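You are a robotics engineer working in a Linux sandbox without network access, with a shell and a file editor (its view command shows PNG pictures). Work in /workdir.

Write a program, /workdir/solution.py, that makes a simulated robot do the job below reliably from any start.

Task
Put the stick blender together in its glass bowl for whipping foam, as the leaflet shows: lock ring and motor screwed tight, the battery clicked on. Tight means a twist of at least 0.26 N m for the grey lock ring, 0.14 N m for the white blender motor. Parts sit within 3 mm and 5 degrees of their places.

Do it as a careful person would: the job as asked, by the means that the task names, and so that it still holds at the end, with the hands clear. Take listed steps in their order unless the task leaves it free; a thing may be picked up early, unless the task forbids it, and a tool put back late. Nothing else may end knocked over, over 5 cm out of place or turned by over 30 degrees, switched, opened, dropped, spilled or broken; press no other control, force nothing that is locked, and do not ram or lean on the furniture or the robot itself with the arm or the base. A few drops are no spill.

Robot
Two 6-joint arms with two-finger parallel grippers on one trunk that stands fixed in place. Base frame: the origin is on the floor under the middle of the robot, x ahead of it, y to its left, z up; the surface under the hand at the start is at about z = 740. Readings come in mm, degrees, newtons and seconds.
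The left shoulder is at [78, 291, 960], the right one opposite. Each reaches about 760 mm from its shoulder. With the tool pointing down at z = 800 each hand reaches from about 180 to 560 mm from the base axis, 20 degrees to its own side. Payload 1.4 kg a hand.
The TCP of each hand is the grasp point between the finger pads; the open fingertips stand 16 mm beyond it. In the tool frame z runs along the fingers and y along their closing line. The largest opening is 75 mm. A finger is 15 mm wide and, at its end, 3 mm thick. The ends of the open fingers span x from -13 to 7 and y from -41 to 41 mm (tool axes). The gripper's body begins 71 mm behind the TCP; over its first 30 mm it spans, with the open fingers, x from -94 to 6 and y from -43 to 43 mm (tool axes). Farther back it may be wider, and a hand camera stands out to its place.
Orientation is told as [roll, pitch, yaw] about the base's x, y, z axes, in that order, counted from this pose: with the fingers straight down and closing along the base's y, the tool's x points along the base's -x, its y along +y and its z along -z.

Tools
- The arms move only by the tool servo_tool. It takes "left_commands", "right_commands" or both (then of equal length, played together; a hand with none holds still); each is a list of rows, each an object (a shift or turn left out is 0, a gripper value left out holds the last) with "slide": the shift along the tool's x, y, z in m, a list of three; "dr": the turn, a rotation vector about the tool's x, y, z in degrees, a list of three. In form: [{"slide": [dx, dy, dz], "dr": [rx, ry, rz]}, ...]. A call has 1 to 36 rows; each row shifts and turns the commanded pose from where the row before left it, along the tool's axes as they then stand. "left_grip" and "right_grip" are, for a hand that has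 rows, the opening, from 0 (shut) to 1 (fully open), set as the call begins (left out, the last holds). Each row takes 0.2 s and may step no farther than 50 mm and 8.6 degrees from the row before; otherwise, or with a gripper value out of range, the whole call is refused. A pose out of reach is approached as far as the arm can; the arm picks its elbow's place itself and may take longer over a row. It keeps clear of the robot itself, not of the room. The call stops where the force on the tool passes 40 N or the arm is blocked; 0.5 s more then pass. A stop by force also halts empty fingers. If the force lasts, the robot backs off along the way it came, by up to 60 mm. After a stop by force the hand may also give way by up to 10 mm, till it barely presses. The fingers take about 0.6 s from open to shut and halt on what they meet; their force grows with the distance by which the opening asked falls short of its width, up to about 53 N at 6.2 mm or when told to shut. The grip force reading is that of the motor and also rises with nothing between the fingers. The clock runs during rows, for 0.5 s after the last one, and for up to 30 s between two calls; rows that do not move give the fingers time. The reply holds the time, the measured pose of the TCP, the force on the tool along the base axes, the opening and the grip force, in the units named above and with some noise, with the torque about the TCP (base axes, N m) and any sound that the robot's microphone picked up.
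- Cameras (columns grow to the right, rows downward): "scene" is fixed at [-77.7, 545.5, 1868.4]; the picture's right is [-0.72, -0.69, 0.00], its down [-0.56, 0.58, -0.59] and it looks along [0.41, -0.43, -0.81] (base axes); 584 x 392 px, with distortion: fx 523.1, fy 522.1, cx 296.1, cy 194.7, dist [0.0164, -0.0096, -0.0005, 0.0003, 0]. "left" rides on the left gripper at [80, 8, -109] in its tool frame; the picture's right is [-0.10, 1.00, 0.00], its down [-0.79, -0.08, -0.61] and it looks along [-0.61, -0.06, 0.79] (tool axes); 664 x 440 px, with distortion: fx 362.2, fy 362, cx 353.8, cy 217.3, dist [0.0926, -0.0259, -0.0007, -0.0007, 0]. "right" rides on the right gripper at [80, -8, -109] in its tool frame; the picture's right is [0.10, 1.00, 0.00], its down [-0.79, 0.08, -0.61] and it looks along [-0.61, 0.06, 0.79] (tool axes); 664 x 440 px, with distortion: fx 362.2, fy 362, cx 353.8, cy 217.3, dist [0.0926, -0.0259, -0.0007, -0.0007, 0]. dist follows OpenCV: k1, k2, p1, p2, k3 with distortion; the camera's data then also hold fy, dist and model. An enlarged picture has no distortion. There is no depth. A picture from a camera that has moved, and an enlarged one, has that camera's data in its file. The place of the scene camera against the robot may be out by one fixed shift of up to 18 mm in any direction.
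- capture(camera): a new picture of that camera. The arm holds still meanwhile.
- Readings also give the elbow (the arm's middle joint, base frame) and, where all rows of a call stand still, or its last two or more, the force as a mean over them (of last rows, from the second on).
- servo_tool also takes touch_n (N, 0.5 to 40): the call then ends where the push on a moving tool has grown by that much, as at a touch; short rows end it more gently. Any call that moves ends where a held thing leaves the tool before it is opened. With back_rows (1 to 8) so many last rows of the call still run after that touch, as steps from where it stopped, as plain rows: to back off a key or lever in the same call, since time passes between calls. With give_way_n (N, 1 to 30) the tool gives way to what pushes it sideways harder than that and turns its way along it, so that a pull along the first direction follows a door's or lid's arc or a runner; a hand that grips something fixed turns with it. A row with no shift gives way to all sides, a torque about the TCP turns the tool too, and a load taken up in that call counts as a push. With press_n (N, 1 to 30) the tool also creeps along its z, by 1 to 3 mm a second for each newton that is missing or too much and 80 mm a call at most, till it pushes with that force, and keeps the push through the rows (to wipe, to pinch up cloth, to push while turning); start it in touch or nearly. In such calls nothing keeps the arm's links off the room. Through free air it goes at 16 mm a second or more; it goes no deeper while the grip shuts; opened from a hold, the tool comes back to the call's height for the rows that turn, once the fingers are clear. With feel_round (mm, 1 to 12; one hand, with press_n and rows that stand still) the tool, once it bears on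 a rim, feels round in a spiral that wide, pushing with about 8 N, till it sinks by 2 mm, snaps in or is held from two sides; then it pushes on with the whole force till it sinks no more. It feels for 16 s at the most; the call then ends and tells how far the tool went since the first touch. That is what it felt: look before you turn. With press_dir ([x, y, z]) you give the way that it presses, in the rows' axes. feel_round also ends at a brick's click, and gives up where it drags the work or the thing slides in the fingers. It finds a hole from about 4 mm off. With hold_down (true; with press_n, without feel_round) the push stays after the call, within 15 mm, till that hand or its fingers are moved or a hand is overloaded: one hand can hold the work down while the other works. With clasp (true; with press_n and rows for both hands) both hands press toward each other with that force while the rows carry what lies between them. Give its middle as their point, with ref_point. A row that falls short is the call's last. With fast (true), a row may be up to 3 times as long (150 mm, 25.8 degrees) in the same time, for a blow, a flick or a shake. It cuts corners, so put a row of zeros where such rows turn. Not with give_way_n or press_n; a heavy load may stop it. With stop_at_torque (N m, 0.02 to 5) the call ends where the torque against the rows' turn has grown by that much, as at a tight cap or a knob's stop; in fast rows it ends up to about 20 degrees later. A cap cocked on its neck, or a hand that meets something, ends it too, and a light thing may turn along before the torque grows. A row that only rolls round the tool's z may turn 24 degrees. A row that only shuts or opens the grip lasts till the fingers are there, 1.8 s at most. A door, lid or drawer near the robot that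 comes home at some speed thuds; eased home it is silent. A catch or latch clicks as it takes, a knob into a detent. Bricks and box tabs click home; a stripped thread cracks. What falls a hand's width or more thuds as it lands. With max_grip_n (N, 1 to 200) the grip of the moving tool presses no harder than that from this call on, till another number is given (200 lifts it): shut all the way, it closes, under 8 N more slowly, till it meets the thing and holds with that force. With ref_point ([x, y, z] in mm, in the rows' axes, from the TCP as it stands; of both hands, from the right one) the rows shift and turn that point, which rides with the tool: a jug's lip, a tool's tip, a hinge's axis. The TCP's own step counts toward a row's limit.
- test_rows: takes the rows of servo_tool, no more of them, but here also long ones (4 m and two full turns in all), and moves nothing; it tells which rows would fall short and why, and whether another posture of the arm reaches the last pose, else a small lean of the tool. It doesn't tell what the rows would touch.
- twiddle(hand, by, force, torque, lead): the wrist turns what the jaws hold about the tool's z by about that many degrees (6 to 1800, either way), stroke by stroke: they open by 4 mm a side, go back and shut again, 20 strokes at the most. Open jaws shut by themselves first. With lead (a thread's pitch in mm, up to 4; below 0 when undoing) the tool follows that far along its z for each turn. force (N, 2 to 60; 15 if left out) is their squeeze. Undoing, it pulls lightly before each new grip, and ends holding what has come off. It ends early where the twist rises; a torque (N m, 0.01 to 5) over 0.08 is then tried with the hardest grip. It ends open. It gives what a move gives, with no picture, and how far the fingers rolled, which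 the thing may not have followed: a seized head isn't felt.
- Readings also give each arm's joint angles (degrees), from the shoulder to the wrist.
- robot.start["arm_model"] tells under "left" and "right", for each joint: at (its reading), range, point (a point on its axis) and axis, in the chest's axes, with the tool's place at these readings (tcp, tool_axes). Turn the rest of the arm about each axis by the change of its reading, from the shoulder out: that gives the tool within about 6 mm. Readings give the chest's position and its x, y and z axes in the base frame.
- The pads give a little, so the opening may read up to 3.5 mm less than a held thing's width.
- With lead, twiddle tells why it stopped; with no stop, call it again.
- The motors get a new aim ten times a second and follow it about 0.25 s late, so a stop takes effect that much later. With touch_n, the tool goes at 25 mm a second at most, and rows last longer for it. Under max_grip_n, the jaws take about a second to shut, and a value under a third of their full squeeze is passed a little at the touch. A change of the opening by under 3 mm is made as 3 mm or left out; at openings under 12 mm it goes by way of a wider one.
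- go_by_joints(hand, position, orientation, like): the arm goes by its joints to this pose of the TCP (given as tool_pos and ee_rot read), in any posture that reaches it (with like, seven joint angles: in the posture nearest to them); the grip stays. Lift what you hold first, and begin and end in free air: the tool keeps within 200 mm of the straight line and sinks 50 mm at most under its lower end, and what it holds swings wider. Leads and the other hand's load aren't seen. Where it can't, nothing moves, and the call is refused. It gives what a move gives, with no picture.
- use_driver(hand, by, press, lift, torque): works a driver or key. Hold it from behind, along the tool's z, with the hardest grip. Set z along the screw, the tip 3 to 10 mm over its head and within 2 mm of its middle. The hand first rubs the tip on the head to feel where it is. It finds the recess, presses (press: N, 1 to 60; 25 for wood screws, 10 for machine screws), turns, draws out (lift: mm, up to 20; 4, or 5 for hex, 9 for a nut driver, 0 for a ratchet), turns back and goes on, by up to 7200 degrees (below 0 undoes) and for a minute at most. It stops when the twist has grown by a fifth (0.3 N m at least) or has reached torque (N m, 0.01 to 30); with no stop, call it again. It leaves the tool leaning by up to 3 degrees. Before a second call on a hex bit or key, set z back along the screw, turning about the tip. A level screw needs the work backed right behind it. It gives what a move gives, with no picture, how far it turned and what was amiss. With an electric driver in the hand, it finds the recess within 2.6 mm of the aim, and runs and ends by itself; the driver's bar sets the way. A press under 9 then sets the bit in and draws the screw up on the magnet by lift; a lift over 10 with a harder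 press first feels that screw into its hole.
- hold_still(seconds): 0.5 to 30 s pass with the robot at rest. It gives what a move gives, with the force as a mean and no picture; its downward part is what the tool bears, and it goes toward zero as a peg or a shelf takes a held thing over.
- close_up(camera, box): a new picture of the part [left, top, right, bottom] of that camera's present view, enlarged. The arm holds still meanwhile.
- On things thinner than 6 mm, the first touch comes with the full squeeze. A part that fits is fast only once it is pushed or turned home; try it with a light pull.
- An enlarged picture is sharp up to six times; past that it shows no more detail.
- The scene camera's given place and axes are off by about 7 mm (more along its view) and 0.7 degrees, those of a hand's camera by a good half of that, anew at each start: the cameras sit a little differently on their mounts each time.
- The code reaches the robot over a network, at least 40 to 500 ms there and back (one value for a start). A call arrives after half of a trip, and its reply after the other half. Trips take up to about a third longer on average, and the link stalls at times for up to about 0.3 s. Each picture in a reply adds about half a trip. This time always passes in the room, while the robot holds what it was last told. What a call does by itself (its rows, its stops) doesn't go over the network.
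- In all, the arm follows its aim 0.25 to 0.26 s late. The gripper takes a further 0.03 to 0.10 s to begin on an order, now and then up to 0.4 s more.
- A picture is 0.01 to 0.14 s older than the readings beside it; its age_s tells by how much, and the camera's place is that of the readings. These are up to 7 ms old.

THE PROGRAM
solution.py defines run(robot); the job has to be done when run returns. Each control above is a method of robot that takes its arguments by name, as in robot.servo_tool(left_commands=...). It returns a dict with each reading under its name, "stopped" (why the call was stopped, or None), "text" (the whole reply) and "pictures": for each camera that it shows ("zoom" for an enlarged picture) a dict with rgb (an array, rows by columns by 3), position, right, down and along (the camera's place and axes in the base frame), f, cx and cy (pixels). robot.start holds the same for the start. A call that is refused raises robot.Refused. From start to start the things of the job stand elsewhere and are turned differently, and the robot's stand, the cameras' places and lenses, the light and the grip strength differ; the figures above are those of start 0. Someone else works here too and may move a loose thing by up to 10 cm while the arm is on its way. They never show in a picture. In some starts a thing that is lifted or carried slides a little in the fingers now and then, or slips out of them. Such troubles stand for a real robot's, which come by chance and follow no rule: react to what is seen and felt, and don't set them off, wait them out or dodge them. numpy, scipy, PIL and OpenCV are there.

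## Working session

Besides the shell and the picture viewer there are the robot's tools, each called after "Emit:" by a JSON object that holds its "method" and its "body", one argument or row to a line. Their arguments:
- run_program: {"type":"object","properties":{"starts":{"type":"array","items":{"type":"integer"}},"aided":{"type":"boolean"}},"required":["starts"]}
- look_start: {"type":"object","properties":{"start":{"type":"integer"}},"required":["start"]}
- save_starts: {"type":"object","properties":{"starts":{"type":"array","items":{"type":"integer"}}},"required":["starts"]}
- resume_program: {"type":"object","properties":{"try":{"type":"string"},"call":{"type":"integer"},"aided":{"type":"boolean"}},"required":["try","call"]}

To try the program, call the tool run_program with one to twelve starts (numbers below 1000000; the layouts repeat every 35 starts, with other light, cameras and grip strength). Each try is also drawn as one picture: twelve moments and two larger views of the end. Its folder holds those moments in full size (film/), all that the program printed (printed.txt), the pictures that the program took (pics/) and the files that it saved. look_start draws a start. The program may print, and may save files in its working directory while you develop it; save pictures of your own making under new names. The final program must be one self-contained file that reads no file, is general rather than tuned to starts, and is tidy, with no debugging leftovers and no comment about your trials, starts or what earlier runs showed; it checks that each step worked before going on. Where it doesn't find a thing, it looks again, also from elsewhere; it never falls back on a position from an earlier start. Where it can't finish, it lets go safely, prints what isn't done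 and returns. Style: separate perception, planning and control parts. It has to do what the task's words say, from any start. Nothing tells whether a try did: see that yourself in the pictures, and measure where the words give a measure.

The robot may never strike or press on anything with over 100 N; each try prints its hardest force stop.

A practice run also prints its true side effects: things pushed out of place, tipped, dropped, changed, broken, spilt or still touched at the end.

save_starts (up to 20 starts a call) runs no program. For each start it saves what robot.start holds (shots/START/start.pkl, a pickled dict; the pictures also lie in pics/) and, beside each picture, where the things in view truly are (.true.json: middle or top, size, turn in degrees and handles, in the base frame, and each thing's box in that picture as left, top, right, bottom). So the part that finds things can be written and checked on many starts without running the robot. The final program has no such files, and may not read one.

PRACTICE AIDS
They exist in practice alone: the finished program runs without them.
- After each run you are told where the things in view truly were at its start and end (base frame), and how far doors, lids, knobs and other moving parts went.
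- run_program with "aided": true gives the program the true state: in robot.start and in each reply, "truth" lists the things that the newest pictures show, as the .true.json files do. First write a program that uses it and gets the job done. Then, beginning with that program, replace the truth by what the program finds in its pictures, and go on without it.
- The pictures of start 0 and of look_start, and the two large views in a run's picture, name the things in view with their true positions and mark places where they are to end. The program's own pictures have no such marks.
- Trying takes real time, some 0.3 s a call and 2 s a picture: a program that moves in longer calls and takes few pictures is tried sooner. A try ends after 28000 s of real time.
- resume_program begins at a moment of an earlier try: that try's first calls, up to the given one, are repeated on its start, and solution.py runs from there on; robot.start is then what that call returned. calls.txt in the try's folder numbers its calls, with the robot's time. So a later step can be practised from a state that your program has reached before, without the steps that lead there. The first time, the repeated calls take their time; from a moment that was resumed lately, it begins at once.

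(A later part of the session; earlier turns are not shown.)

```bash
cd /workdir; cat src/30* src/40*
```

```text
# ======================================================================================
# Perception: pictures and the fit of a shape's edges to them
# ======================================================================================

class Picture:
    """An undistorted picture with its camera. pose is the best guess of where that stood."""

    DIRECTIONS = 8

    def __init__(self, data):
        left, _, right = np.linalg.svd(np.array([data[k] for k in ("right", "down", "along")]).T)
        self.pose = self.read_pose = Pose(data["position"], left @ right)
        self.focal = np.array([data["f"], data.get("fy", data["f"])])
        self.centre = np.array([data["cx"], data["cy"]])
        rgb = np.ascontiguousarray(data["rgb"], np.uint8)
        self.size = np.array(rgb.shape[1::-1])
        inside = np.ones(rgb.shape[:2], np.uint8)
        if data.get("dist") is not None:
            lens = np.diag([*self.focal, 1.0])
            lens[:2, 2] = self.centre
            maps = cv2.initUndistortRectifyMap(lens, np.array(data["dist"], float), None, lens,
                                               rgb.shape[1::-1], cv2.CV_32FC1)
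            inside = cv2.remap(inside, *maps, cv2.INTER_NEAREST)
            rgb = cv2.remap(rgb, *maps, cv2.INTER_CUBIC, borderMode=cv2.BORDER_REPLICATE)
        self.inside = cv2.erode(inside, np.ones((7, 7)), borderValue=0)
        self.tone = cv2.GaussianBlur(np.log(rgb.astype(np.float32) + 30), (0, 0), 0.8)
        self.slopes = [cv2.Scharr(self.tone, -1, *order) / 32 for order in ((1, 0), (0, 1))]
        self.grain = max(0.008, 2.5 * float(np.median(norm(self.slopes[0][::3, ::3]))))
        self.hands = []

    def project(self, points):
        local = (points - self.pose.p) @ self.pose.R
        return local[..., :2] / np.maximum(local[..., 2:], 1) * self.focal + self.centre

    def rays(self, pixels):
        flat = (pixels - self.centre) / self.focal
        return unit(np.concatenate([flat, np.ones_like(flat[..., :1])], axis=-1)) @ self.pose.R.T

    def mm_per_pixel(self, point):
        return max((point - self.pose.p) @ self.pose.axis, 50) / self.focal[0]

    @staticmethod
    def sample(image, pixels):
        grid = pixels.astype(np.float32).reshape(len(pixels), -1, 2)
        values = cv2.remap(image, grid, None, cv2.INTER_LINEAR)
        return values.reshape(pixels.shape[:-1] + image.shape[2:])

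    def behind_hands(self, points, margin):
        hidden = np.zeros(len(points), bool)
        for tool, opening in self.hands:
            local = tool.inv()
            hidden |= hand_hides(local @ points, local @ self.pose.p, opening, margin)
        return hidden

    def shows(self, points, blockers=()):
        """Which points lie in the picture, behind neither a hand nor one of the blockers."""
        seen = (self.sample(self.inside, self.project(points)) > 0) & ~self.behind_hands(points, 1.0)
        for shape, pose in blockers:
            local = pose.inv()
            seen &= ~shape.hides(local @ points, local @ self.pose.p)
        return seen

    def unblocked(self):
        """Mask of the pixels that show the room and not a hand."""
        columns, rows = np.meshgrid(*(np.arange(1.5, n, 4) for n in self.size))
        far = self.pose.p + 1000 * self.rays(np.column_stack([columns.ravel(), rows.ravel()]))
        free = ~self.behind_hands(far, 2.0).reshape(rows.shape)
        return self.inside * cv2.resize(free.astype(np.uint8), tuple(self.size))

    def colours(self):
        """A mask for each colour class; brightness is judged against the green board's."""
        red, green, blue = np.moveaxis(self.tone, 2, 0)
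        teal = (green - red > 0.16) & (blue - red > 0.6 * (green - red))
        board = (green - red > 0.09) & (green - blue > 0.09) & ~teal
        board &= 2 * green - red - blue > 0.28
        level = np.median(green[board] if board.mean() > 0.02 else green - 0.2)
        plain = ~teal & ~board
        return {"teal": teal, "green": board, "plain": plain,
                "dark": plain & (green < level - 0.05), "light": plain & (green > level - 0.15)}

    def edge_strength(self, slope_x, slope_y, normal):
        """The slope across an edge with that normal, and how surely it is such an edge (0 to 1)."""
        across = np.sum((slope_x * normal[..., :1] + slope_y * normal[..., 1:]) ** 2, axis=-1)
        along = np.sum(slope_x**2 + slope_y**2, axis=-1) - across
        return np.sqrt(across), across / (across + 5 * along + self.grain**2)

    def edge_maps(self):
        """For each direction of the normal, how surely a sharp edge lies within two pixels."""
        sharp = [slope - cv2.GaussianBlur(slope, (0, 0), 2.0) for slope in self.slopes]
        maps = []
        for angle in np.arange(self.DIRECTIONS) * np.pi / self.DIRECTIONS:
            normal = np.array([np.cos(angle), np.sin(angle)], np.float32)
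            slope, sure = self.edge_strength(*sharp, normal)
            ridge = slope >= 0.8 * cv2.dilate(slope, np.ones((5, 5)))
            maps.append(cv2.GaussianBlur(cv2.dilate(sure * ridge, np.ones((5, 5))), (0, 0), 1.0))
        return np.array(maps)

    def normals(self, points, tangents):
        """Pixels of edge points, the edges' normals there, and pixels moved along them per mm."""
        pixels = self.project(points)
        normals = unit(self.project(points + 0.1 * tangents) - pixels)[:, ::-1] * [-1, 1]
        local = (points - self.pose.p) @ self.pose.R
        scaled = normals * self.focal
        inward = -np.sum(scaled * local[:, :2], axis=1) / local[:, 2]
        return pixels, normals, np.column_stack([scaled, inward]) / local[:, 2:] @ self.pose.R.T

    def edges_near(self, pixels, normals, reach, count=5):
        """Offsets along each normal of the clearest edges within reach, and their strengths."""
        reach = max(int(reach), count)
        steps = np.arange(-reach - 3, reach + 4)
        lines = pixels[:, None] + steps[:, None] * normals[:, None]
        sideways = normals[:, None, ::-1] * [1, -1]
        slopes = [sum(self.sample(image, lines + shift * sideways) for shift in (-2, 0, 2)) / 3
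                  for image in self.slopes]
        slope, sure = self.edge_strength(*slopes, normals[:, None].astype(np.float32))
        before, here, after = slope[:, 2:-4], slope[:, 3:-3], slope[:, 4:-2]
        peak = (here >= before) & (here > after) & (self.sample(self.inside, lines)[:, 3:-3] > 0)
        crisp = 1 - np.minimum(slope[:, :-6], slope[:, 6:]) / (here + 1e-9)
        strength = peak * sure[:, 3:-3] * np.clip(2.5 * crisp, 0, 1)
        fine = 0.5 * peak * (before - after) / np.minimum(before - 2 * here + after, -1e-9)
        offsets = steps[3:-3] + fine
        best = np.argsort(strength * (abs(offsets) / reach - 4), axis=1)[:, :count]
        return np.take_along_axis(offsets, best, 1), np.take_along_axis(strength, best, 1)

    def green_ends(self, pixels, normals, reach):
        """Like edges_near, for the places where the board's green ends for good."""
        steps = np.arange(-int(reach), int(reach) + 1)
        lines = pixels[:, None] + steps[:, None] * normals[:, None]
        free = self.unblocked()
        mask = cv2.morphologyEx(self.colours()["green"] * free, cv2.MORPH_OPEN, np.ones((5, 5)))
        green = (self.sample(mask, lines) > 0) & (self.rays(lines)[..., 2] < -0.4)
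        ends = np.column_stack([steps[green.argmax(axis=1)], -steps[green[:, ::-1].argmax(axis=1)]])
        beyond = pixels[:, None] + (ends + [-5, 5])[..., None] * normals[:, None]
        sure = self.sample(free, beyond) * (abs(ends) < reach - 2) * green.any(axis=1)[:, None]
        return ends[:, 1:] + 0.5, sure[:, 1:].astype(float)


@dataclass
class Fit:
    """A shape's pose as measured, its covariance, and the share of its outline that was found."""
    pose: Pose
    twist: np.ndarray
    covariance: np.ndarray
    score: float
    seen: float


class EdgeFitter:
    """Finds the pose of a shape near a guess by drawing its outline onto the pictures' edges.

    Many starting poses from the guess's covariance are refined side by side, and the one that
    explains most of the outline wins.
    """

    POINTS = 260
    STARTS = 96

    def __init__(self, pictures, shape, blockers=(), finder=Picture.edges_near):
        self.pictures, self.shape, self.blockers, self.finder = pictures, shape, blockers, finder
        self.random = np.random.default_rng(0)

    def fit(self, guess, covariance, scales=(1.0, 0.4, 0.12)):
        stiffness = np.linalg.inv(covariance)
        root = np.linalg.cholesky(covariance)
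        twist = np.zeros(6)
        for scale in scales:
            found = self._gather(guess.nudged(twist), root * scale)
            if found is None:
                return None
            motion, offsets, strength, seen = found
            starts = self.random.normal(size=(self.STARTS, 6)) @ root.T * scale
            starts *= np.linspace(0, 1, self.STARTS)[:, None] ** 0.5 * 1.4
            width = max(1.5, 0.4 * scale * np.median(norm(motion @ root)))
            steps, weights, targets = self._refine(found, starts, twist, stiffness, width)
            doubt = np.einsum("ki,ij,kj->k", twist + steps, stiffness, twist + steps)
            best = np.argmax(weights.mean(axis=1) - 0.004 * doubt)
            base, twist = twist, twist + steps[best]
        weighted = motion.T * weights[best]
        noise = np.linalg.inv(weighted @ motion + 1e-3 * stiffness)
        measured = noise @ (weighted @ (targets[best] + motion @ base))
        pose = guess.nudged(twist)
        return Fit(pose, measured, noise + self._model_error(pose), weights[best].mean(), seen)

    def _model_error(self, pose):
        """What the shape's own imprecision adds: a wrong size looks like a wrong distance."""
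        middle = pose @ self.shape.middle
        relative = self.shape.blur / self.shape.radius
        sight = (middle - self.pictures[0].pose.p) * relative
        error = spread(self.shape.blur, relative / RAD)
        error[:3, :3] += np.outer(sight, sight)
        arm = lever(pose.p - middle)
        return arm @ error @ arm.T

    def _gather(self, pose, root):
        """For outline points in view: pixels moved per twist, and the edges near them."""
        rows, total, shown = [], 0, 0
        for picture in self.pictures:
            step = 3 * picture.mm_per_pixel(pose @ self.shape.middle)
            points, tangents = self.shape.outline(pose.inv() @ picture.pose.p, step)
            points, tangents = pose @ points, tangents @ pose.R.T
            index = np.flatnonzero(picture.shows(points, self.blockers))
            total, shown = total + len(points), shown + len(index)
            if len(index) < 12:
                continue
            count = min(len(index), max(60, self.POINTS // len(self.pictures)))
            index = index[np.linspace(0, len(index) - 1, count).astype(int)]
            pixels, normals, push = picture.normals(points[index], tangents[index])
            motion = np.hstack([push, np.cross(points[index] - pose.p, push) * RAD])
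            reach = min(250, 3 + 2.5 * np.percentile(norm(motion @ root), 90))
            offsets, strength = self.finder(picture, pixels, normals, reach)
            slack = np.hypot(1.0, 1.5 * self.shape.blur * norm(push))[:, None]
            rows.append((motion / slack, offsets / slack, strength))
        return (*(np.vstack(column) for column in zip(*rows)), shown / total) if rows else None

    @staticmethod
    def _refine(found, steps, twist, stiffness, width):
        """Robust least squares from every start at once, with a narrowing tolerance."""
        motion, offsets, strength, _ = found
        products = (motion[:, :, None] * motion[:, None, :]).reshape(-1, 36)
        rows = np.arange(len(motion))
        for tolerance in [*np.geomspace(width, 1.2, 6), 1.2, 1.2]:
            miss = (offsets - (steps @ motion.T)[..., None]) / tolerance
            fits = strength / (1 + 0.5 * miss * miss) ** 2
            choice = fits.argmax(axis=2)
            weights = np.take_along_axis(fits, choice[..., None], 2)[..., 0]
            targets = offsets[rows, choice]
            pull = 2 * tolerance**2 * stiffness
            steps = np.linalg.solve((weights @ products).reshape(-1, 6, 6) + pull,
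                                    ((weights * targets) @ motion - pull @ twist)[..., None])[..., 0]
        return steps, weights, targets


class TableSearch:
    """Looks for a shape at every place on the table, in several overview pictures at once."""

    CELL, STEP, POINTS = 100, 5, 40

    def __init__(self, pictures, support):
        self.pictures, self.support = pictures, support
        self.layers = [(p.edge_maps(), p.colours(), p.unblocked()) for p in pictures]

    def candidates(self, shape, rests, area, count):
        """The best poses, well apart, within area (two opposite corners).

        rests lists the poses in which the shape may rest over a point of its support.
        """
        ticks = np.arange(-self.CELL / 2, self.CELL / 2, self.STEP)
        grid = np.array(list(itertools.product(ticks, ticks, [0.0])))
        found = []
        for cell in itertools.product(*(np.arange(low, high - 1, self.CELL) + self.CELL / 2
                                        for low, high in zip(*area))):
            places = grid + [*cell, 0]
            places[:, 2] = self.support(places)
            views, middle = self._best_views(places), places.mean(axis=0)
            for rest in rests if views else []:
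                scores = self.scores(shape, rest.shifted(middle), places - middle, views)
                for _ in range(2):
                    best = scores.argmax()
                    found.append((scores[best], rest.shifted(places[best])))
                    scores[norm(places - places[best]) < 20] = 0
        chosen = []
        for _, pose in sorted(found, key=lambda item: -item[0]):
            if len(chosen) < count and all(norm(pose.p - other.p) > 14
                                           or angle_between(pose.axis, other.axis) > 25
                                           for other in chosen):
                chosen.append(pose)
        return chosen

    def _best_views(self, places, count=4):
        merit = [Picture.sample(free, picture.project(places)).mean()
                 / norm(places[0] - picture.pose.p)
                 for picture, (_, _, free) in zip(self.pictures, self.layers)]
        return [i for i in np.argsort(merit)[::-1][:count] if merit[i] > 0]

    def _pixel_index(self, picture, points, shifts):
        """Flat pixel index of each point (columns) under each shift (rows)."""
        local = ((points - picture.pose.p) @ picture.pose.R).T.astype(np.float32)
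        moved = (shifts @ picture.pose.R).T.astype(np.float32)
        x, y, z = local[:, None, :] + moved[:, :, None]
        z = np.maximum(z, 1)
        column, row = (np.clip(v / z * float(f) + float(c + 0.5), 0, int(n) - 1).astype(np.int32)
< truncated lines 283-346 >
... len(covariance)))
            self.covariance = np.pad(self.covariance, (0, len(covariance)))
        self.fade(key, 0.0, covariance)
        self[key][:] = mean

    def fade(self, key, keep, noise):
        block = self.blocks[key]
        self.mean[block] *= keep
        self.covariance[block, :] *= keep
        self.covariance[:, block] *= keep
        self.covariance[block, block] += noise

    def rows(self, terms):
        """A measurement's matrix, from its dependence on some blocks."""
        matrix = np.zeros((len(terms[0][1]), len(self.mean)))
        for key, part in terms:
            matrix[:, self.blocks[key]] += part
        return matrix

    def predicted(self, rows):
        return rows @ self.covariance @ rows.T

    def surprise(self, rows, innovation, noise):
        return innovation @ np.linalg.solve(self.predicted(rows) + noise, innovation)

    def update(self, rows, innovation, noise):
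        gain = np.linalg.solve(self.predicted(rows) + noise, rows @ self.covariance).T
        self.mean += gain @ innovation
        self.covariance -= gain @ rows @ self.covariance
        self.covariance = (self.covariance + self.covariance.T) / 2


@dataclass
class Thing:
    """A thing with its pose, which is in the holder's tool frame while a hand holds it."""
    shape: object
    pose: Pose
    holder: str = None


class World:
    """What is known of the arms' errors, the cameras' mounts and the things' poses."""

    PLAY = spread(1.1, 0.25)
    # How far a thing may have moved unnoticed: hardly, nudged, slid, or shoved over the table.
    SLACKS = (spread(0.5, 0.5), spread(2, 3), spread(5, 7), spread([15, 15, 3], 5))

    def __init__(self, start):
        self.filter, self.things, self.last_seen = Filter(), {}, {}
        self.clutter = np.zeros((0, 3))
        self.reading, self.opening, self.mount, self.lens = {}, {}, {}, {}
        for side in SIDES:
            self.reading[side] = read_pose(start, side)
            self.opening[side] = start[f"{side}_gripper_width"]
            self.lens[side] = Picture(start["pictures"][side])
            self.mount[side] = self.reading[side].inv() @ self.lens[side].read_pose
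            self.filter.reset((side, "arm"), np.diag(ERROR_DEVIATION**2), ERROR_MEAN)
            self.filter.reset((side, "play"), self.PLAY)
            self.filter.reset((side, "mount"), spread(4.0, 0.3))

    # ---- the hands

    def note_reading(self, side, reading):
        """Takes a new reading; the farther the arm went, the less its last play still holds."""
        moved = self.reading[side].twist_to(reading)
        keep = np.exp(-max(0.0, norm(moved[:3]) / 80 + norm(moved[3:]) / 25 - 0.008))
        self.filter.fade((side, "play"), keep, (1 - keep**2) * self.PLAY)
        self.reading[side] = reading

    def note_reply(self, reply):
        for side in SIDES:
            self.note_reading(side, read_pose(reply, side))
            self.opening[side] = reply[f"{side}_gripper_width"]

    def _arm_error(self, side, reading):
        return error_basis(side, inverse(side, reading)) @ self.filter[side, "arm"]

    def tool(self, side, reading=None):
        """The true pose of a tool: now, or at some other reading."""
        if reading is not None:
            return reading.nudged(self._arm_error(side, reading))
        reading = self.reading[side]
        return reading.nudged(self._arm_error(side, reading) + self.filter[side, "play"])

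    def reading_for(self, side, tool):
        """The reading at which a tool truly has that pose."""
        reading = tool
        for _ in range(2):
            reading = tool.nudged(-self._arm_error(side, reading))
        return reading

    def camera(self, side, tool):
        return tool @ self.mount[side].nudged(self.filter[side, "mount"])

    def _tool_terms(self, side, point, sign):
        """How a point that rides with a tool depends on the filter's state."""
        arm = sign * lever(point - self.tool(side).p)
        basis = error_basis(side, inverse(side, self.reading[side]))
        return [((side, "arm"), arm @ basis), ((side, "play"), arm)]

    def _mount_terms(self, side, point):
        tool = self.tool(side)
        return [((side, "mount"), -lever(point - self.camera(side, tool).p) @ reframe(tool.R))]

    def place_camera(self, side, picture):
        """Gives a picture that was just taken the present estimate of its camera and the hands."""
        picture.pose = self.camera(side, self.tool(side))
        picture.hands = [(self.tool(s), self.opening[s]) for s in SIDES]

    # ---- the things

    def pose(self, name):
        thing = self.things[name]
        return self.tool(thing.holder) @ thing.pose if thing.holder else thing.pose

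    def middle(self, name):
        return self.pose(name) @ self.things[name].shape.middle

    def held_by(self, side):
        return next((name for name, thing in self.things.items() if thing.holder == side), None)

    def solids(self, without=()):
        return [(SHAPES[name], self.pose(name)) for name in self.things
                if name in SHAPES and name not in without]

    def put(self, name, pose, covariance, holder=None):
        """Sets a thing's pose in the room anew, with a covariance about its middle."""
        shape = SHAPES[name] if name in SHAPES else Board()
        pose = self.tool(holder).inv() @ pose if holder else pose
        self.things[name] = Thing(shape, pose, holder)
        self.filter.reset(name, np.zeros((6, 6)))
        self.loosen(name, covariance)

    def forget(self, name):
        self.last_seen[name] = self.middle(name)
        del self.things[name]

    def supposing(self, name, pose):
        """A world for planning in which a thing rests at that pose, or is gone."""
        world = copy.copy(self)
        world.things = {key: thing for key, thing in self.things.items() if key != name}
        if pose:
            world.things[name] = Thing(SHAPES[name], pose)
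        return world

    def lowering(self, side, depth):
        """A world for planning in which a hand has gone down that far."""
        world = copy.copy(self)
        world.reading = {**self.reading, side: self.reading[side].shifted(-UP * depth)}
        return world

    def seat(self, name):
        """Where a part sits when it is fully on its base."""
        joint = JOINTS[name]
        return Pose(self.pose(joint.base).along(joint.height))

    def misfit(self, name):
        """How far a part is off its seat: sideways, in height, and in tilt."""
        pose = self.pose(name)
        offset = pose.p - self.seat(name).p
        return norm(offset[:2]), offset[2], angle_between(pose.axis, UP)

    def loosen(self, name, covariance):
        """Allows for a thing's having moved by that much about its middle."""
        thing = self.things[name]
        arm = lever(-thing.pose.R @ thing.shape.middle)
        self.filter.fade(name, 1.0, arm @ covariance @ arm.T)

    def board_distance(self, points):
        """Level distance of points from the board's edge, negative over the board."""
        beyond = abs((self.pose("board").inv() @ points)[..., :2]) - BOARD_HALF
        return norm(np.maximum(beyond, 0)) + np.minimum(beyond.max(axis=-1), 0)

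    def floor(self, points):
        """The height of the table or board under points."""
        return self.pose("board").p[2] - BOARD_THICKNESS * (self.board_distance(points) > 0)

    def support(self, points):
        """The height of what a falling thing would land on, under points."""
        tops = [pose.p[2] + shape.top(norm((points - pose.p)[:, :2]))
                for shape, pose in self.solids() if shape.radius > 50]
        return np.max([self.floor(points), *tops], axis=0)

    # ---- measurements

    def _update(self, rows, innovation, noise):
        self.filter.update(rows, innovation, noise)
        for name, thing in self.things.items():
            thing.pose = thing.pose.nudged(self.filter[name])
            self.filter[name][:] = 0

    def note_level(self, name, height):
        """Takes in that a thing stands flat, that high above the board's top."""
        pose, pick = self.pose(name), np.eye(6)[2:5]
        lean = rotvec(swing(pose.axis, UP))
        self._update(self.filter.rows([(name, pick), ("board", -pick)]),
                     np.array([self.pose("board").p[2] + height - pose.p[2], *lean[:2]]),
                     np.diag([0.2, 0.1, 0.1]) ** 2)

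    def see_fingers(self, side, picture):
        """Learns how the camera sits on the hand from where it sees the fingers."""
        self.place_camera(side, picture)
        picture.hands = []
        tool = self.tool(side)
        edges = np.vstack([on_finger(FINGER_EDGES, sign, self.opening[side]) for sign in (1, -1)])
        rows = self.filter.rows(self._mount_terms(side, tool.p))
        fit = EdgeFitter([picture], Wire(edges)).fit(
            tool, 1.5 * self.filter.predicted(rows) + spread(0.5, 0.1))
        if fit is None or fit.score < 0.55:
            return None
        self._update(rows, fit.twist, fit.covariance)
        return fit

    def _sight_rows(self, side, name):
        """How a thing's pose, as a hand's camera sees it, depends on the filter's state."""
        holder, origin = self.things[name].holder, self.pose(name).p
        terms = self._tool_terms(side, origin, -1) + self._mount_terms(side, origin)
        if holder:
            terms += self._tool_terms(holder, origin, 1)
        terms.append((name, reframe(self.tool(holder).R if holder else np.eye(3))))
        return self.filter.rows(terms)

    def see_board(self, side, picture):
        self.place_camera(side, picture)
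        rows = self._sight_rows(side, "board")
        fitter = EdgeFitter([picture], Board(), self.solids(), Picture.green_ends)
        fit = fitter.fit(self.pose("board"), 1.5 * self.filter.predicted(rows) + spread(1, 0.2))
        if (fit and fit.score > 0.3 and fit.seen > 0.12
                and self.filter.surprise(rows, fit.twist, fit.covariance) < 25):
            self._update(rows, fit.twist, fit.covariance)
            return fit
        return None

    def see(self, side, picture, name, doubt):
        """Measures a thing in a new picture of a hand's camera; None if it isn't found there.

        doubt tells how many of the slacks to try. A wider one counts only where it explains the
        picture clearly better.
        """
        self.place_camera(side, picture)
        shape, pose, rows = SHAPES[name], self.pose(name), self._sight_rows(side, name)
        arm = lever(-pose.R @ shape.middle)
        fitter = EdgeFitter([picture], shape, self.solids([name]))
        best, needed = None, 0.33 if shape.clear else 0.44
        for slack in self.SLACKS[:doubt]:
            fit = fitter.fit(pose, 1.5 * self.filter.predicted(rows) + arm @ slack @ arm.T)
            if fit and fit.seen > 0.2 and fit.score > needed:
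                best, needed = fit, fit.score + 0.04
            needed += 0.04
            if needed > 0.78:
                break
        if best:
            for slack in self.SLACKS[:doubt]:
                if self.filter.surprise(rows, best.twist, best.covariance) > 20:
                    self.loosen(name, slack)
            self._update(rows, best.twist, best.covariance)
        return best


def read_pose(reply, side):
    turn = Rotation.from_euler("xyz", reply[f"{side}_ee_rot"], degrees=True).as_matrix()
    return Pose(reply[f"{side}_tool_pos"], turn @ POINTING_DOWN)


def table_places(world, xs, ys):
    places = np.array(list(itertools.product(xs, ys, [0.0])))
    places[:, 2] = world.floor(places)
    return places


def free_room(world, places, without=()):
    """Level distance of places on the table from the nearest thing."""
    points = np.vstack([world.clutter, SHOULDER["left"]]
                       + [pose @ shape.skin for shape, pose in world.solids(without)])
    return cdist(places[:, :2], points[:, :2]).min(axis=1)


def resting_ways(shape, fallen):
    """Poses in which a shape may rest over a point, also aslant on the board's edge."""
    ways = [shape.resting(0, 0)]
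    if fallen or shape.height < 2 * shape.radius < 100:
        ways += [shape.resting(15 if shape.radius < 50 else 7, yaw).shifted(-UP * step)
                 for yaw in range(0, 360, 45 if fallen else 90) for step in (0, BOARD_THICKNESS)]
    tilts = [shape.lying] if shape.lying else []
    if fallen:
        ways.append(shape.resting(180, 0))
        tilts += [45, 60, 78, 110] if shape.lying else [18, 35] if shape.radius > 50 else [35, 90]
    step = 10 if shape.lying and shape.height > 50 else 30
    return ways + [shape.resting(tilt, yaw) for tilt in tilts for yaw in range(0, 360, step)]


def right_way_round(world, shape, pose):
    """Of the two poses of a lying thing with like ends, the one in which it tipped off the board."""
    bottom, top = world.board_distance(np.array([pose.p, pose.along(shape.height)]))
    if pose.axis[2] < -0.5 or pose.axis[2] < 0.5 and top < bottom:
        return pose @ Pose(UP * shape.height, rot([0, 180, 0]))
    return pose


def find_thing(world, search, name, area, fallen):
    """Searches overview pictures for a thing, and enters it in the world if it is found."""
    shape, others = SHAPES[name], world.solids()
    poses = [pose for pose in search.candidates(shape, resting_ways(shape, fallen), area, 30)
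             if all(np.mean(other.distance(place.inv() @ pose @ shape.skin) < 1) < 0.25
                    for other, place in others)][:20 if fallen else 10]
    if fallen and name in JOINTS and JOINTS[name].base in world.things:
        poses += [world.seat(name).shifted(UP * height)
                  for height in np.arange(0, JOINTS[name].gates[0].height + 5, 6)]
    lean = 1.5 if shape.radius > 50 and not fallen else 8.0
    fits = [search.verify(shape, pose, lean, others) for pose in poses]
    best = max(filter(None, fits), key=lambda fit: fit.score + 0.02 * fit.pose.axis[2], default=None)
    if best is None or best.score < 0.33:
        return None
    pose = right_way_round(world, shape, best.pose) if name == "coupling" else best.pose
    world.put(name, pose, spread(2.5, min(lean, 4.0)))
    return best


def find_clutter(world, search):
    """Places near the board where every picture shows something coloured that isn't a part."""
    places = table_places(world, range(230, 660, 15), range(-650, 651, 15))
    places = places[(world.board_distance(places) > 15) & (free_room(world, places) > 25)]
    tones = np.array([picture.sample(picture.tone, picture.project(places))
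                      for picture in search.pictures])
    seen = np.array([picture.shows(places, world.solids()) for picture in search.pictures])
    odd = seen.any(axis=0)
    for hues, shown in zip(np.diff(tones), seen):
        if shown.sum() > 100:
            odd &= ~shown | (norm(hues - np.median(hues[shown], axis=0)) > 0.2)
    return places[odd & seen[seen.sum(axis=1) > 100].any(axis=0)]
```

```bash
cd /workdir; cat src/50*
```

```text
# ======================================================================================
# Planning: clear poses and routes, grasps, viewpoints and free places
# ======================================================================================

class Setback(Exception):
    """A step did not work out; it may be tried again after a fresh look."""


@dataclass(frozen=True)
class Hold:
    """A way to hold a thing.

    tip: height in the thing down to which the fingers reach
    depth: the tool's z at which the pads bear on it
    lean: angle between the fingers and its axis, about the closing line
    width, opening: the gap between the fingers on it, and on their way to it
    radius, slant: for a hold on its wall, where that lies and how it slants
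    """
    tip: float
    depth: float
    lean: float
    width: float
    opening: float
    radius: float = 0.0
    slant: float = 0.0

    def tool(self):
        """The tool's pose in the thing's frame."""
        lean = self.lean * RAD
        height = self.tip + (16 - self.depth) * np.cos(lean) + 6 * abs(np.sin(lean))
        turn = rot([-self.slant, 0, 0]) @ rot([0, -self.lean, 0]) @ POINTING_DOWN
        return Pose([0, self.radius, height], turn) @ Pose([0, 0, -self.depth])


LEANS = (0, 12, 24, 36, 48, 60, -12)
UPRIGHT_HOLDS = {
    "stand": [Hold(10, 13, lean, 16.5, 38, 54.5 * s) for lean in LEANS for s in (1, -1)],
    "bowl": [Hold(48, 6, lean, 5, 32, 78.8 * s, 13 * s) for lean in LEANS for s in (1, -1)],
    "foot": [Hold(92, 4, lean, 34, 60) for lean in LEANS],
    "lid": [Hold(12.5, 9, lean, 49.8, 72) for lean in LEANS],
    "bush": [Hold(9, 10, lean, 49, 70) for lean in LEANS],
    "ring": [Hold(5, 9, lean, 59, 75) for lean in LEANS],
    "coupling": [Hold(12, 11, lean, 16, 36) for lean in LEANS],
    "motor": [Hold(72, 4, lean, 47, 70) for lean in LEANS],
    "battery": [Hold(16, 6, lean, 47, 68) for lean in LEANS],
}
CROSSINGS = (50, 60, 70, 80, 90, -45, -55, -65, -75)
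LYING_HOLDS = {
    "foot": [Hold(tip, 4, lean, 34, 56) for lean in CROSSINGS for tip in (90, 75)],
    "coupling": [Hold(11, 11, lean, 16, 32) for lean in CROSSINGS],
    "motor": [Hold(tip, 2, lean, 48, 70) for lean in CROSSINGS for tip in (45, 30, 65)],
    "battery": [Hold(14, 4, lean, 47, 68) for lean in CROSSINGS],
}


@dataclass(frozen=True)
class Goal:
    """Where a thing is let go, and from how high above it is lowered there."""
    pose: Pose
    rise: float = 35.0


@dataclass
class Grasp:
    """A planned grasp of a thing, and the goal to which it can take it."""
    name: str
    side: str
    hold: Hold
    tool: Pose
    merit: float = 0.0
    goal: Goal = None

    def backed_off(self, distance):
        return self.tool.shifted(unit(UP - 0.6 * self.tool.axis) * distance)


def about_axis(pose, step):
    """The same pose of a round thing, turned about its axis in steps."""
    return [pose @ Pose(R=rot(UP * turn)) for turn in np.arange(0, 360, step)]


def joint_distance(start, goal):
    """How far the hand goes between two postures, as degrees at the shoulder."""
    change = goal - start
    return max(norm(change * [1.1, 1.1, 0.9, 0.5, 0.4, 0.4]), abs(change[1] + change[2]),
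               0.45 * np.hypot(change[1:4].sum(), abs(change[[0, 4, 5]]).sum()))


def joint_line(start, goal, step):
    """Postures after start up to goal, no more than a step apart."""
    return np.linspace(start, goal, int(joint_distance(start, goal) / step) + 2)[1:]


def parked(side):
    return inverse(side, facing_out(side, np.array([240.0, 420.0 * SIDES[side], 1010.0]), 8))


class Surroundings:
    """What one hand has to keep clear of, and the poses and routes that do.

    With alone, the other arm is taken to be parked.
    """

    FLOOR_BONUS = 5.0
    ROOMY = 25.0
    DRAWN_UP = np.array([-5.0, 75.0, 75.0])

    def __init__(self, world, side, alone=False):
        self.world, self.side = world, side
        self.load = world.things.get(world.held_by(side))
        self.solids = [(shape, pose.inv()) for shape, pose in world.solids([world.held_by(side)])]
        other = OTHER[side]
        joints = parked(other) if alone else inverse(other, world.reading[other])
        hand = hand_spheres(world.tool(other, forward(other, joints)[0]), world.opening[other])
        fingers, palm = np.split(hand, [-len(HAND_SPHERES)])
        self.other_arm = np.vstack([fingers[::5] + [0, 0, 0, 5], palm, link_spheres(other, joints)])

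    def gap(self, spheres):
        """The least distance of some spheres from anything; the floor may be nearer."""
        points, radii = spheres[:, :3], spheres[:, 3]
        x, _, z = (self.world.pose("board").inv() @ points).T
        floor = np.clip(self.world.board_distance(points) - 3, z, z + BOARD_THICKNESS)
        leaflet = (BOARD_HALF[0] - x) * 0.87 + z * 0.45
        beam = np.maximum(points[:, 0] - BEAM_FRONT, points[:, 2] - BEAM_TOP) - 10
        arm = (cdist(points, self.other_arm[:, :3]) - self.other_arm[:, 3]).min(axis=1) - 15
        least = (np.min([floor + self.FLOOR_BONUS, leaflet, beam, arm], axis=0) - radii).min()
        for shape, to_local in self.solids:
            local = to_local @ points
            reach = np.hypot(shape.radius, shape.height / 2) + least
            near = norm(local - shape.middle) - radii < reach
            if near.any():
                least = min(least, (shape.distance(local[near]) - radii[near]).min())
        return least

    def posture(self, tool):
        return inverse(self.side, self.world.reading_for(self.side, tool))

    def margin(self, tool):
        """Degrees that the joints have left when the tool truly has that pose."""
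        joints = inverse(self.side, tool)
        rough = joint_margin(joints)
        if rough < -12 or rough > 18 and joints[2] > 70:
            return rough
        return joint_margin(self.posture(tool))

    def hand_gap(self, tool, opening, loaded=False):
        spheres = [hand_spheres(tool, opening), link_spheres(self.side, inverse(self.side, tool))]
        if loaded and self.load:
            skin = tool @ self.load.pose @ self.load.shape.skin
            spheres.append(np.column_stack([skin, np.full(len(skin), self.load.shape.radius / 15)]))
        return self.gap(np.vstack(spheres))

    def _lifted(self, joints, height):
        """A posture near this one with the tool at least that high."""
        for share in np.linspace(0, 1, 11):
            drawn = joints.copy()
            drawn[1:4] += share * (self.DRAWN_UP - joints[1:4])
            tool = forward(self.side, drawn)[0]
            lifted = inverse(self.side, tool.shifted(UP * max(0, height - tool.p[2])))
            if joint_margin(lifted) > 3:
                return lifted
        return drawn

    def _detours(self, start, goal):
        yield []
        lowest = min(forward(self.side, joints)[0].p[2] for joints in (start, goal))
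        for height in np.arange(lowest + 40, 1160, 45):
            yield [self._lifted(start, height), self._lifted(goal, height)]
        yield [self._lifted(start, 1000), parked(self.side), self._lifted(goal, 1000)]
        random, limits = np.random.default_rng(0), (JOINT_RANGE + [4, -4]).T
        for _ in range(40):
            yield [self._lifted(np.clip(joints + random.normal(size=6) * 8, *limits),
                                random.uniform(lowest, lowest + 300)) for joints in (start, goal)]

    def route(self, goal, opening):
        """Postures that lead from the present one to the goal, well clear of everything."""
        def gap(joints):
            tool = self.world.tool(self.side, forward(self.side, joints)[0])
            return self.hand_gap(tool, opening, loaded=True)

        start = inverse(self.side, self.world.reading[self.side])
        first, last = gap(start), gap(goal)
        best, least = None, np.inf
        for tried, detour in enumerate(self._detours(start, goal)):
            corners = [start, *detour, goal]
            checks = np.vstack([joint_line(a, b, 2.0) for a, b in zip(corners, corners[1:])])
            lack = 0.0
            for joints in checks[:-1]:
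                wanted = min(self.ROOMY, first + joint_distance(start, joints),
                             last + joint_distance(joints, goal))
                found = gap(joints)
                lack = max(lack, (wanted - found) / max(wanted, 10))
                if found < min(first - 2, last - 2, 3) or lack > least:
                    break
            else:
                best, least = corners, lack
            if least < 0.15 + 0.03 * tried:
                break
        if best is None:
            raise Setback(f"the {self.side} hand has no clear way")
        return np.vstack([joint_line(a, b, 3.5) for a, b in zip(best, best[1:])])

    def placement(self, held, goal, opening, margin):
        """The merit and pose of the best tool pose that takes a thing, held like that, to a goal.

        None if there is no such pose that leaves the joints that margin.
        """
        options = []
        for turned in about_axis(goal.pose, 10):
            tool = turned @ held.inv()
            way = [tool, tool.shifted(UP * goal.rise)]
            left = min(self.margin(pose) for pose in way)
            if left > margin and abs(tool.R[2, 1]) < 0.55:
                gap = min(self.hand_gap(pose, opening) for pose in way)
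                wrist = abs(inverse(self.side, tool)[4:]).sum()
                if gap > margin - 4:
                    options.append((min(gap, 20) / 2 + min(left, 15) / 2 - wrist / 60
                                    - 6 * abs(tool.R[2, 1]), tool))
        return max(options, key=lambda option: option[0], default=None)

    def best_grasp(self, name, hold, near=None):
        """The best grasp with that hold, or None; near is one from which it may hardly differ."""
        grasps = []
        for turned in about_axis(self.world.pose(name), 5 if near else 10):
            grasp = Grasp(name, self.side, hold, turned @ hold.tool())
            change = norm(near.tool.twist_to(grasp.tool)[3:]) if near else 0.0
            if change > 25 or grasp.tool.axis[2] > -0.3 or abs(grasp.tool.R[2, 1]) > 0.55:
                continue
            margin = min(self.margin(grasp.tool), self.margin(grasp.backed_off(45)) + 2)
            if margin < (3 if near else 5):
                continue
            gap = min(self.hand_gap(grasp.backed_off(d), hold.opening) for d in (0, 12, 28, 45))
            grasp.merit = (2 * min(gap, 6) + min(margin, 15) / 3 - change / 5
                           - 6 * abs(grasp.tool.R[2, 1]) - abs(hold.lean) / 12)
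            if gap > (1.0 if near else 1.5):
                grasps.append(grasp)
        return max(grasps, key=lambda grasp: grasp.merit, default=None)


def plan_grasp(world, name, goals):
    """The best grasp that takes a thing to one of the goals, the earlier the better; or None."""
    tilt, grasps = angle_between(world.pose(name).axis, UP), []
    holds = UPRIGHT_HOLDS[name] * int(tilt < 70) + LYING_HOLDS.get(name, []) * int(tilt > 40)
    for side in SIDES:
        room = Surroundings(world, side, alone=True)
        for grasp in filter(None, (room.best_grasp(name, hold) for hold in holds)):
            for rank, goal in enumerate(goals):
                plan = room.placement(grasp.hold.tool().inv(), goal, grasp.hold.width + 8, 6)
                if plan:
                    grasps.append(replace(grasp, merit=grasp.merit + plan[0] - rank / 4, goal=goal))
                    break
    return max(grasps, key=lambda grasp: grasp.merit, default=None)


SITE_ROOM = 125.0


def choose_site(world):
    """A place for the stand over which both hands can point straight down."""
    places = table_places(world, range(265, 380, 5), range(-150, 151, 5))
    left, right = (norm((places - SHOULDER[side])[:, :2]) for side in SIDES)
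    cost = (np.maximum(left - 440, 0) + np.maximum(right - 365, 0)) / 10
    cost += norm(places[:, :2] - [295, -40]) / 200 + np.maximum(72 - world.board_distance(places), 0)
    for name in JOINTS:
        room = free_room(world, places, SHAPES.keys() - {name})
        cost += (room < SITE_ROOM + 3) + 10 / np.maximum(room, SITE_ROOM)
    return places[cost.argmin()]


def in_the_way(world, site):
    """The parts that lie where the whipper is to stand."""
    return [name for name in JOINTS
            if norm((world.pose(name) @ SHAPES[name].skin - site)[:, :2]).min() < SITE_ROOM]


def parking_places(world, name, site, size):
    """Free places of that size, away from the site, for a thing; the best first."""
    places = table_places(world, range(270, 640, 20), range(-500, 501, 20))
    room = np.minimum(free_room(world, places, [name]), norm((places - site)[:, :2]) - SITE_ROOM)
    usable = ((room > size + 25) & (abs(world.board_distance(places)) > size + 12)
              & (norm((places - world.middle(name))[:, :2]) > 60))
    cost = norm(abs(places[:, :2]) - [330, 330]) / 3 - np.minimum(room, 130)
    chosen = []
    for place in places[usable][cost[usable].argsort()]:
        if len(chosen) < 10 and all(norm(place - other) > 90 for other in chosen):
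            chosen.append(place)
    return chosen


def plan_parking(world, name, site, onward=None):
    """A grasp that stands a thing up out of the way, or else lays it so that one can; or None.

    With onward, a hand must be able to take it on to that goal from where it is stood.
    """
    def leading_to(goals, poses):
        return [Goal(pose) for pose in poses if plan_grasp(world.supposing(name, pose), name, goals)]

    shape = SHAPES[name]
    poses = [Pose(place) for place in parking_places(world, name, site, shape.radius)]
    standing = leading_to([onward], poses) if onward else [Goal(pose) for pose in poses]
    grasp = plan_grasp(world, name, standing)
    if grasp or not shape.lying:
        return grasp
    for place in parking_places(world, name, site, shape.height / 2 + 10)[:5]:
        outward = heading(place - SHOULDER["left" if place[1] > 0 else "right"])
        for turn in (105, -105, 135, -135):
            pose = shape.resting(shape.lying, outward + turn).shifted(place)
            grasp = plan_grasp(world, name, [Goal(pose)])
            if grasp and leading_to(standing, [pose]):
                return grasp
    return None


def plan_unblocking(world, name, site, movable):
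    """A grasp that takes the nearest of the movable things away from a thing, or None."""
    skin = world.pose(name) @ SHAPES[name].skin
    gaps = {other: cdist(skin, world.pose(other) @ SHAPES[other].skin).min()
            for other in movable if other != name}
    near = [other for other in sorted(gaps, key=gaps.get) if gaps[other] < 90]
    return next(filter(None, (plan_parking(world, other, site) for other in near)), None)


def plan_viewpoint(world, side, point, size, descent):
    """A pose from which this hand's camera sees a point from the side, across the other's view.

    The other hand must remain free to go down by descent.
    """
    other = OTHER[side]
    rooms = [Surroundings(world.lowering(other, share * descent), side) for share in (0, 1, 0.5)]
    other_sight = unit((point - world.camera(other, world.tool(other)).p) * LEVEL)
    options = []
    for tilt, swerve, roll, distance in itertools.product(
            (25, 40, 55, 70), range(-60, 61, 15), (0, -40, 40, -80, 80), (60, 90, 125, 165, 220)):
        tool = facing_out(side, point, tilt, roll).turned(rot(UP * swerve), point)
        tool = tool @ Pose([0.4 * distance - 35, 0, -distance])
        sight = point - world.camera(side, tool).p
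        across = abs(np.cross(other_sight, unit(sight * LEVEL))[2])
        dip = angle_between(sight, UP) - 90
        merit = (2 * across - abs(dip - 25) / 25 - abs(norm(sight) - 2.6 * size) / 100
                 - abs(roll) / 400 - abs(swerve) / 80)
        options.append((merit, tool))
    worker = world.lowering(other, descent / 2).tool(other).inv()
    for _, tool in sorted(options, key=lambda option: -option[0]):
        eye = worker @ world.camera(side, tool).p
        if (rooms[0].margin(tool) > 5
                and not hand_hides(worker @ point[None] + [0, 0, 8], eye, FULL_OPENING, 0)[0]
                and all(room.hand_gap(tool, FULL_OPENING) > 22 for room in rooms)):
            return tool
    return None


def plan_overviews(world, side, target, random, count):
    """Postures from which the camera looks down on a place, each from another side."""
    room, chosen = Surroundings(world, side, alone=True), []
    for _ in range(400):
        tool = facing_out(side, target, random.uniform(0, 50), random.uniform(-150, 150))
        camera = world.camera(side, tool)
        sight = unit(camera.R @ [random.uniform(-0.3, 0.3), -0.25, 1])
        tool = tool.shifted(target - sight * random.uniform(300, 420) - camera.p)
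        if (sight[2] < -0.65 and all(angle_between(sight, other) > 22 for other, _ in chosen)
                and tool.p[2] > 940 and room.margin(tool) > 5 and room.hand_gap(tool, 0) > 35):
            chosen.append((sight, room.posture(tool)))
    return sorted((joints for _, joints in chosen[:count]), key=lambda joints: joints[5])


def plan_survey(world, side):
    """Postures from which the camera covers this hand's half of the table."""
    room, sign = Surroundings(world, side, alone=True), SIDES[side]
    poses = [facing_out(side, np.array([x, y * sign, 1010]), tilt, roll * sign)
             for x, y, tilt, roll in ((330, 290, 8, 15), (400, 120, 12, -80), (240, 110, 3, -45),
                                      (290, 230, 3, 80), (290, 330, 3, -95))]
    return [inverse(side, pose) for pose in poses if room.hand_gap(pose, 0) > 25]
```

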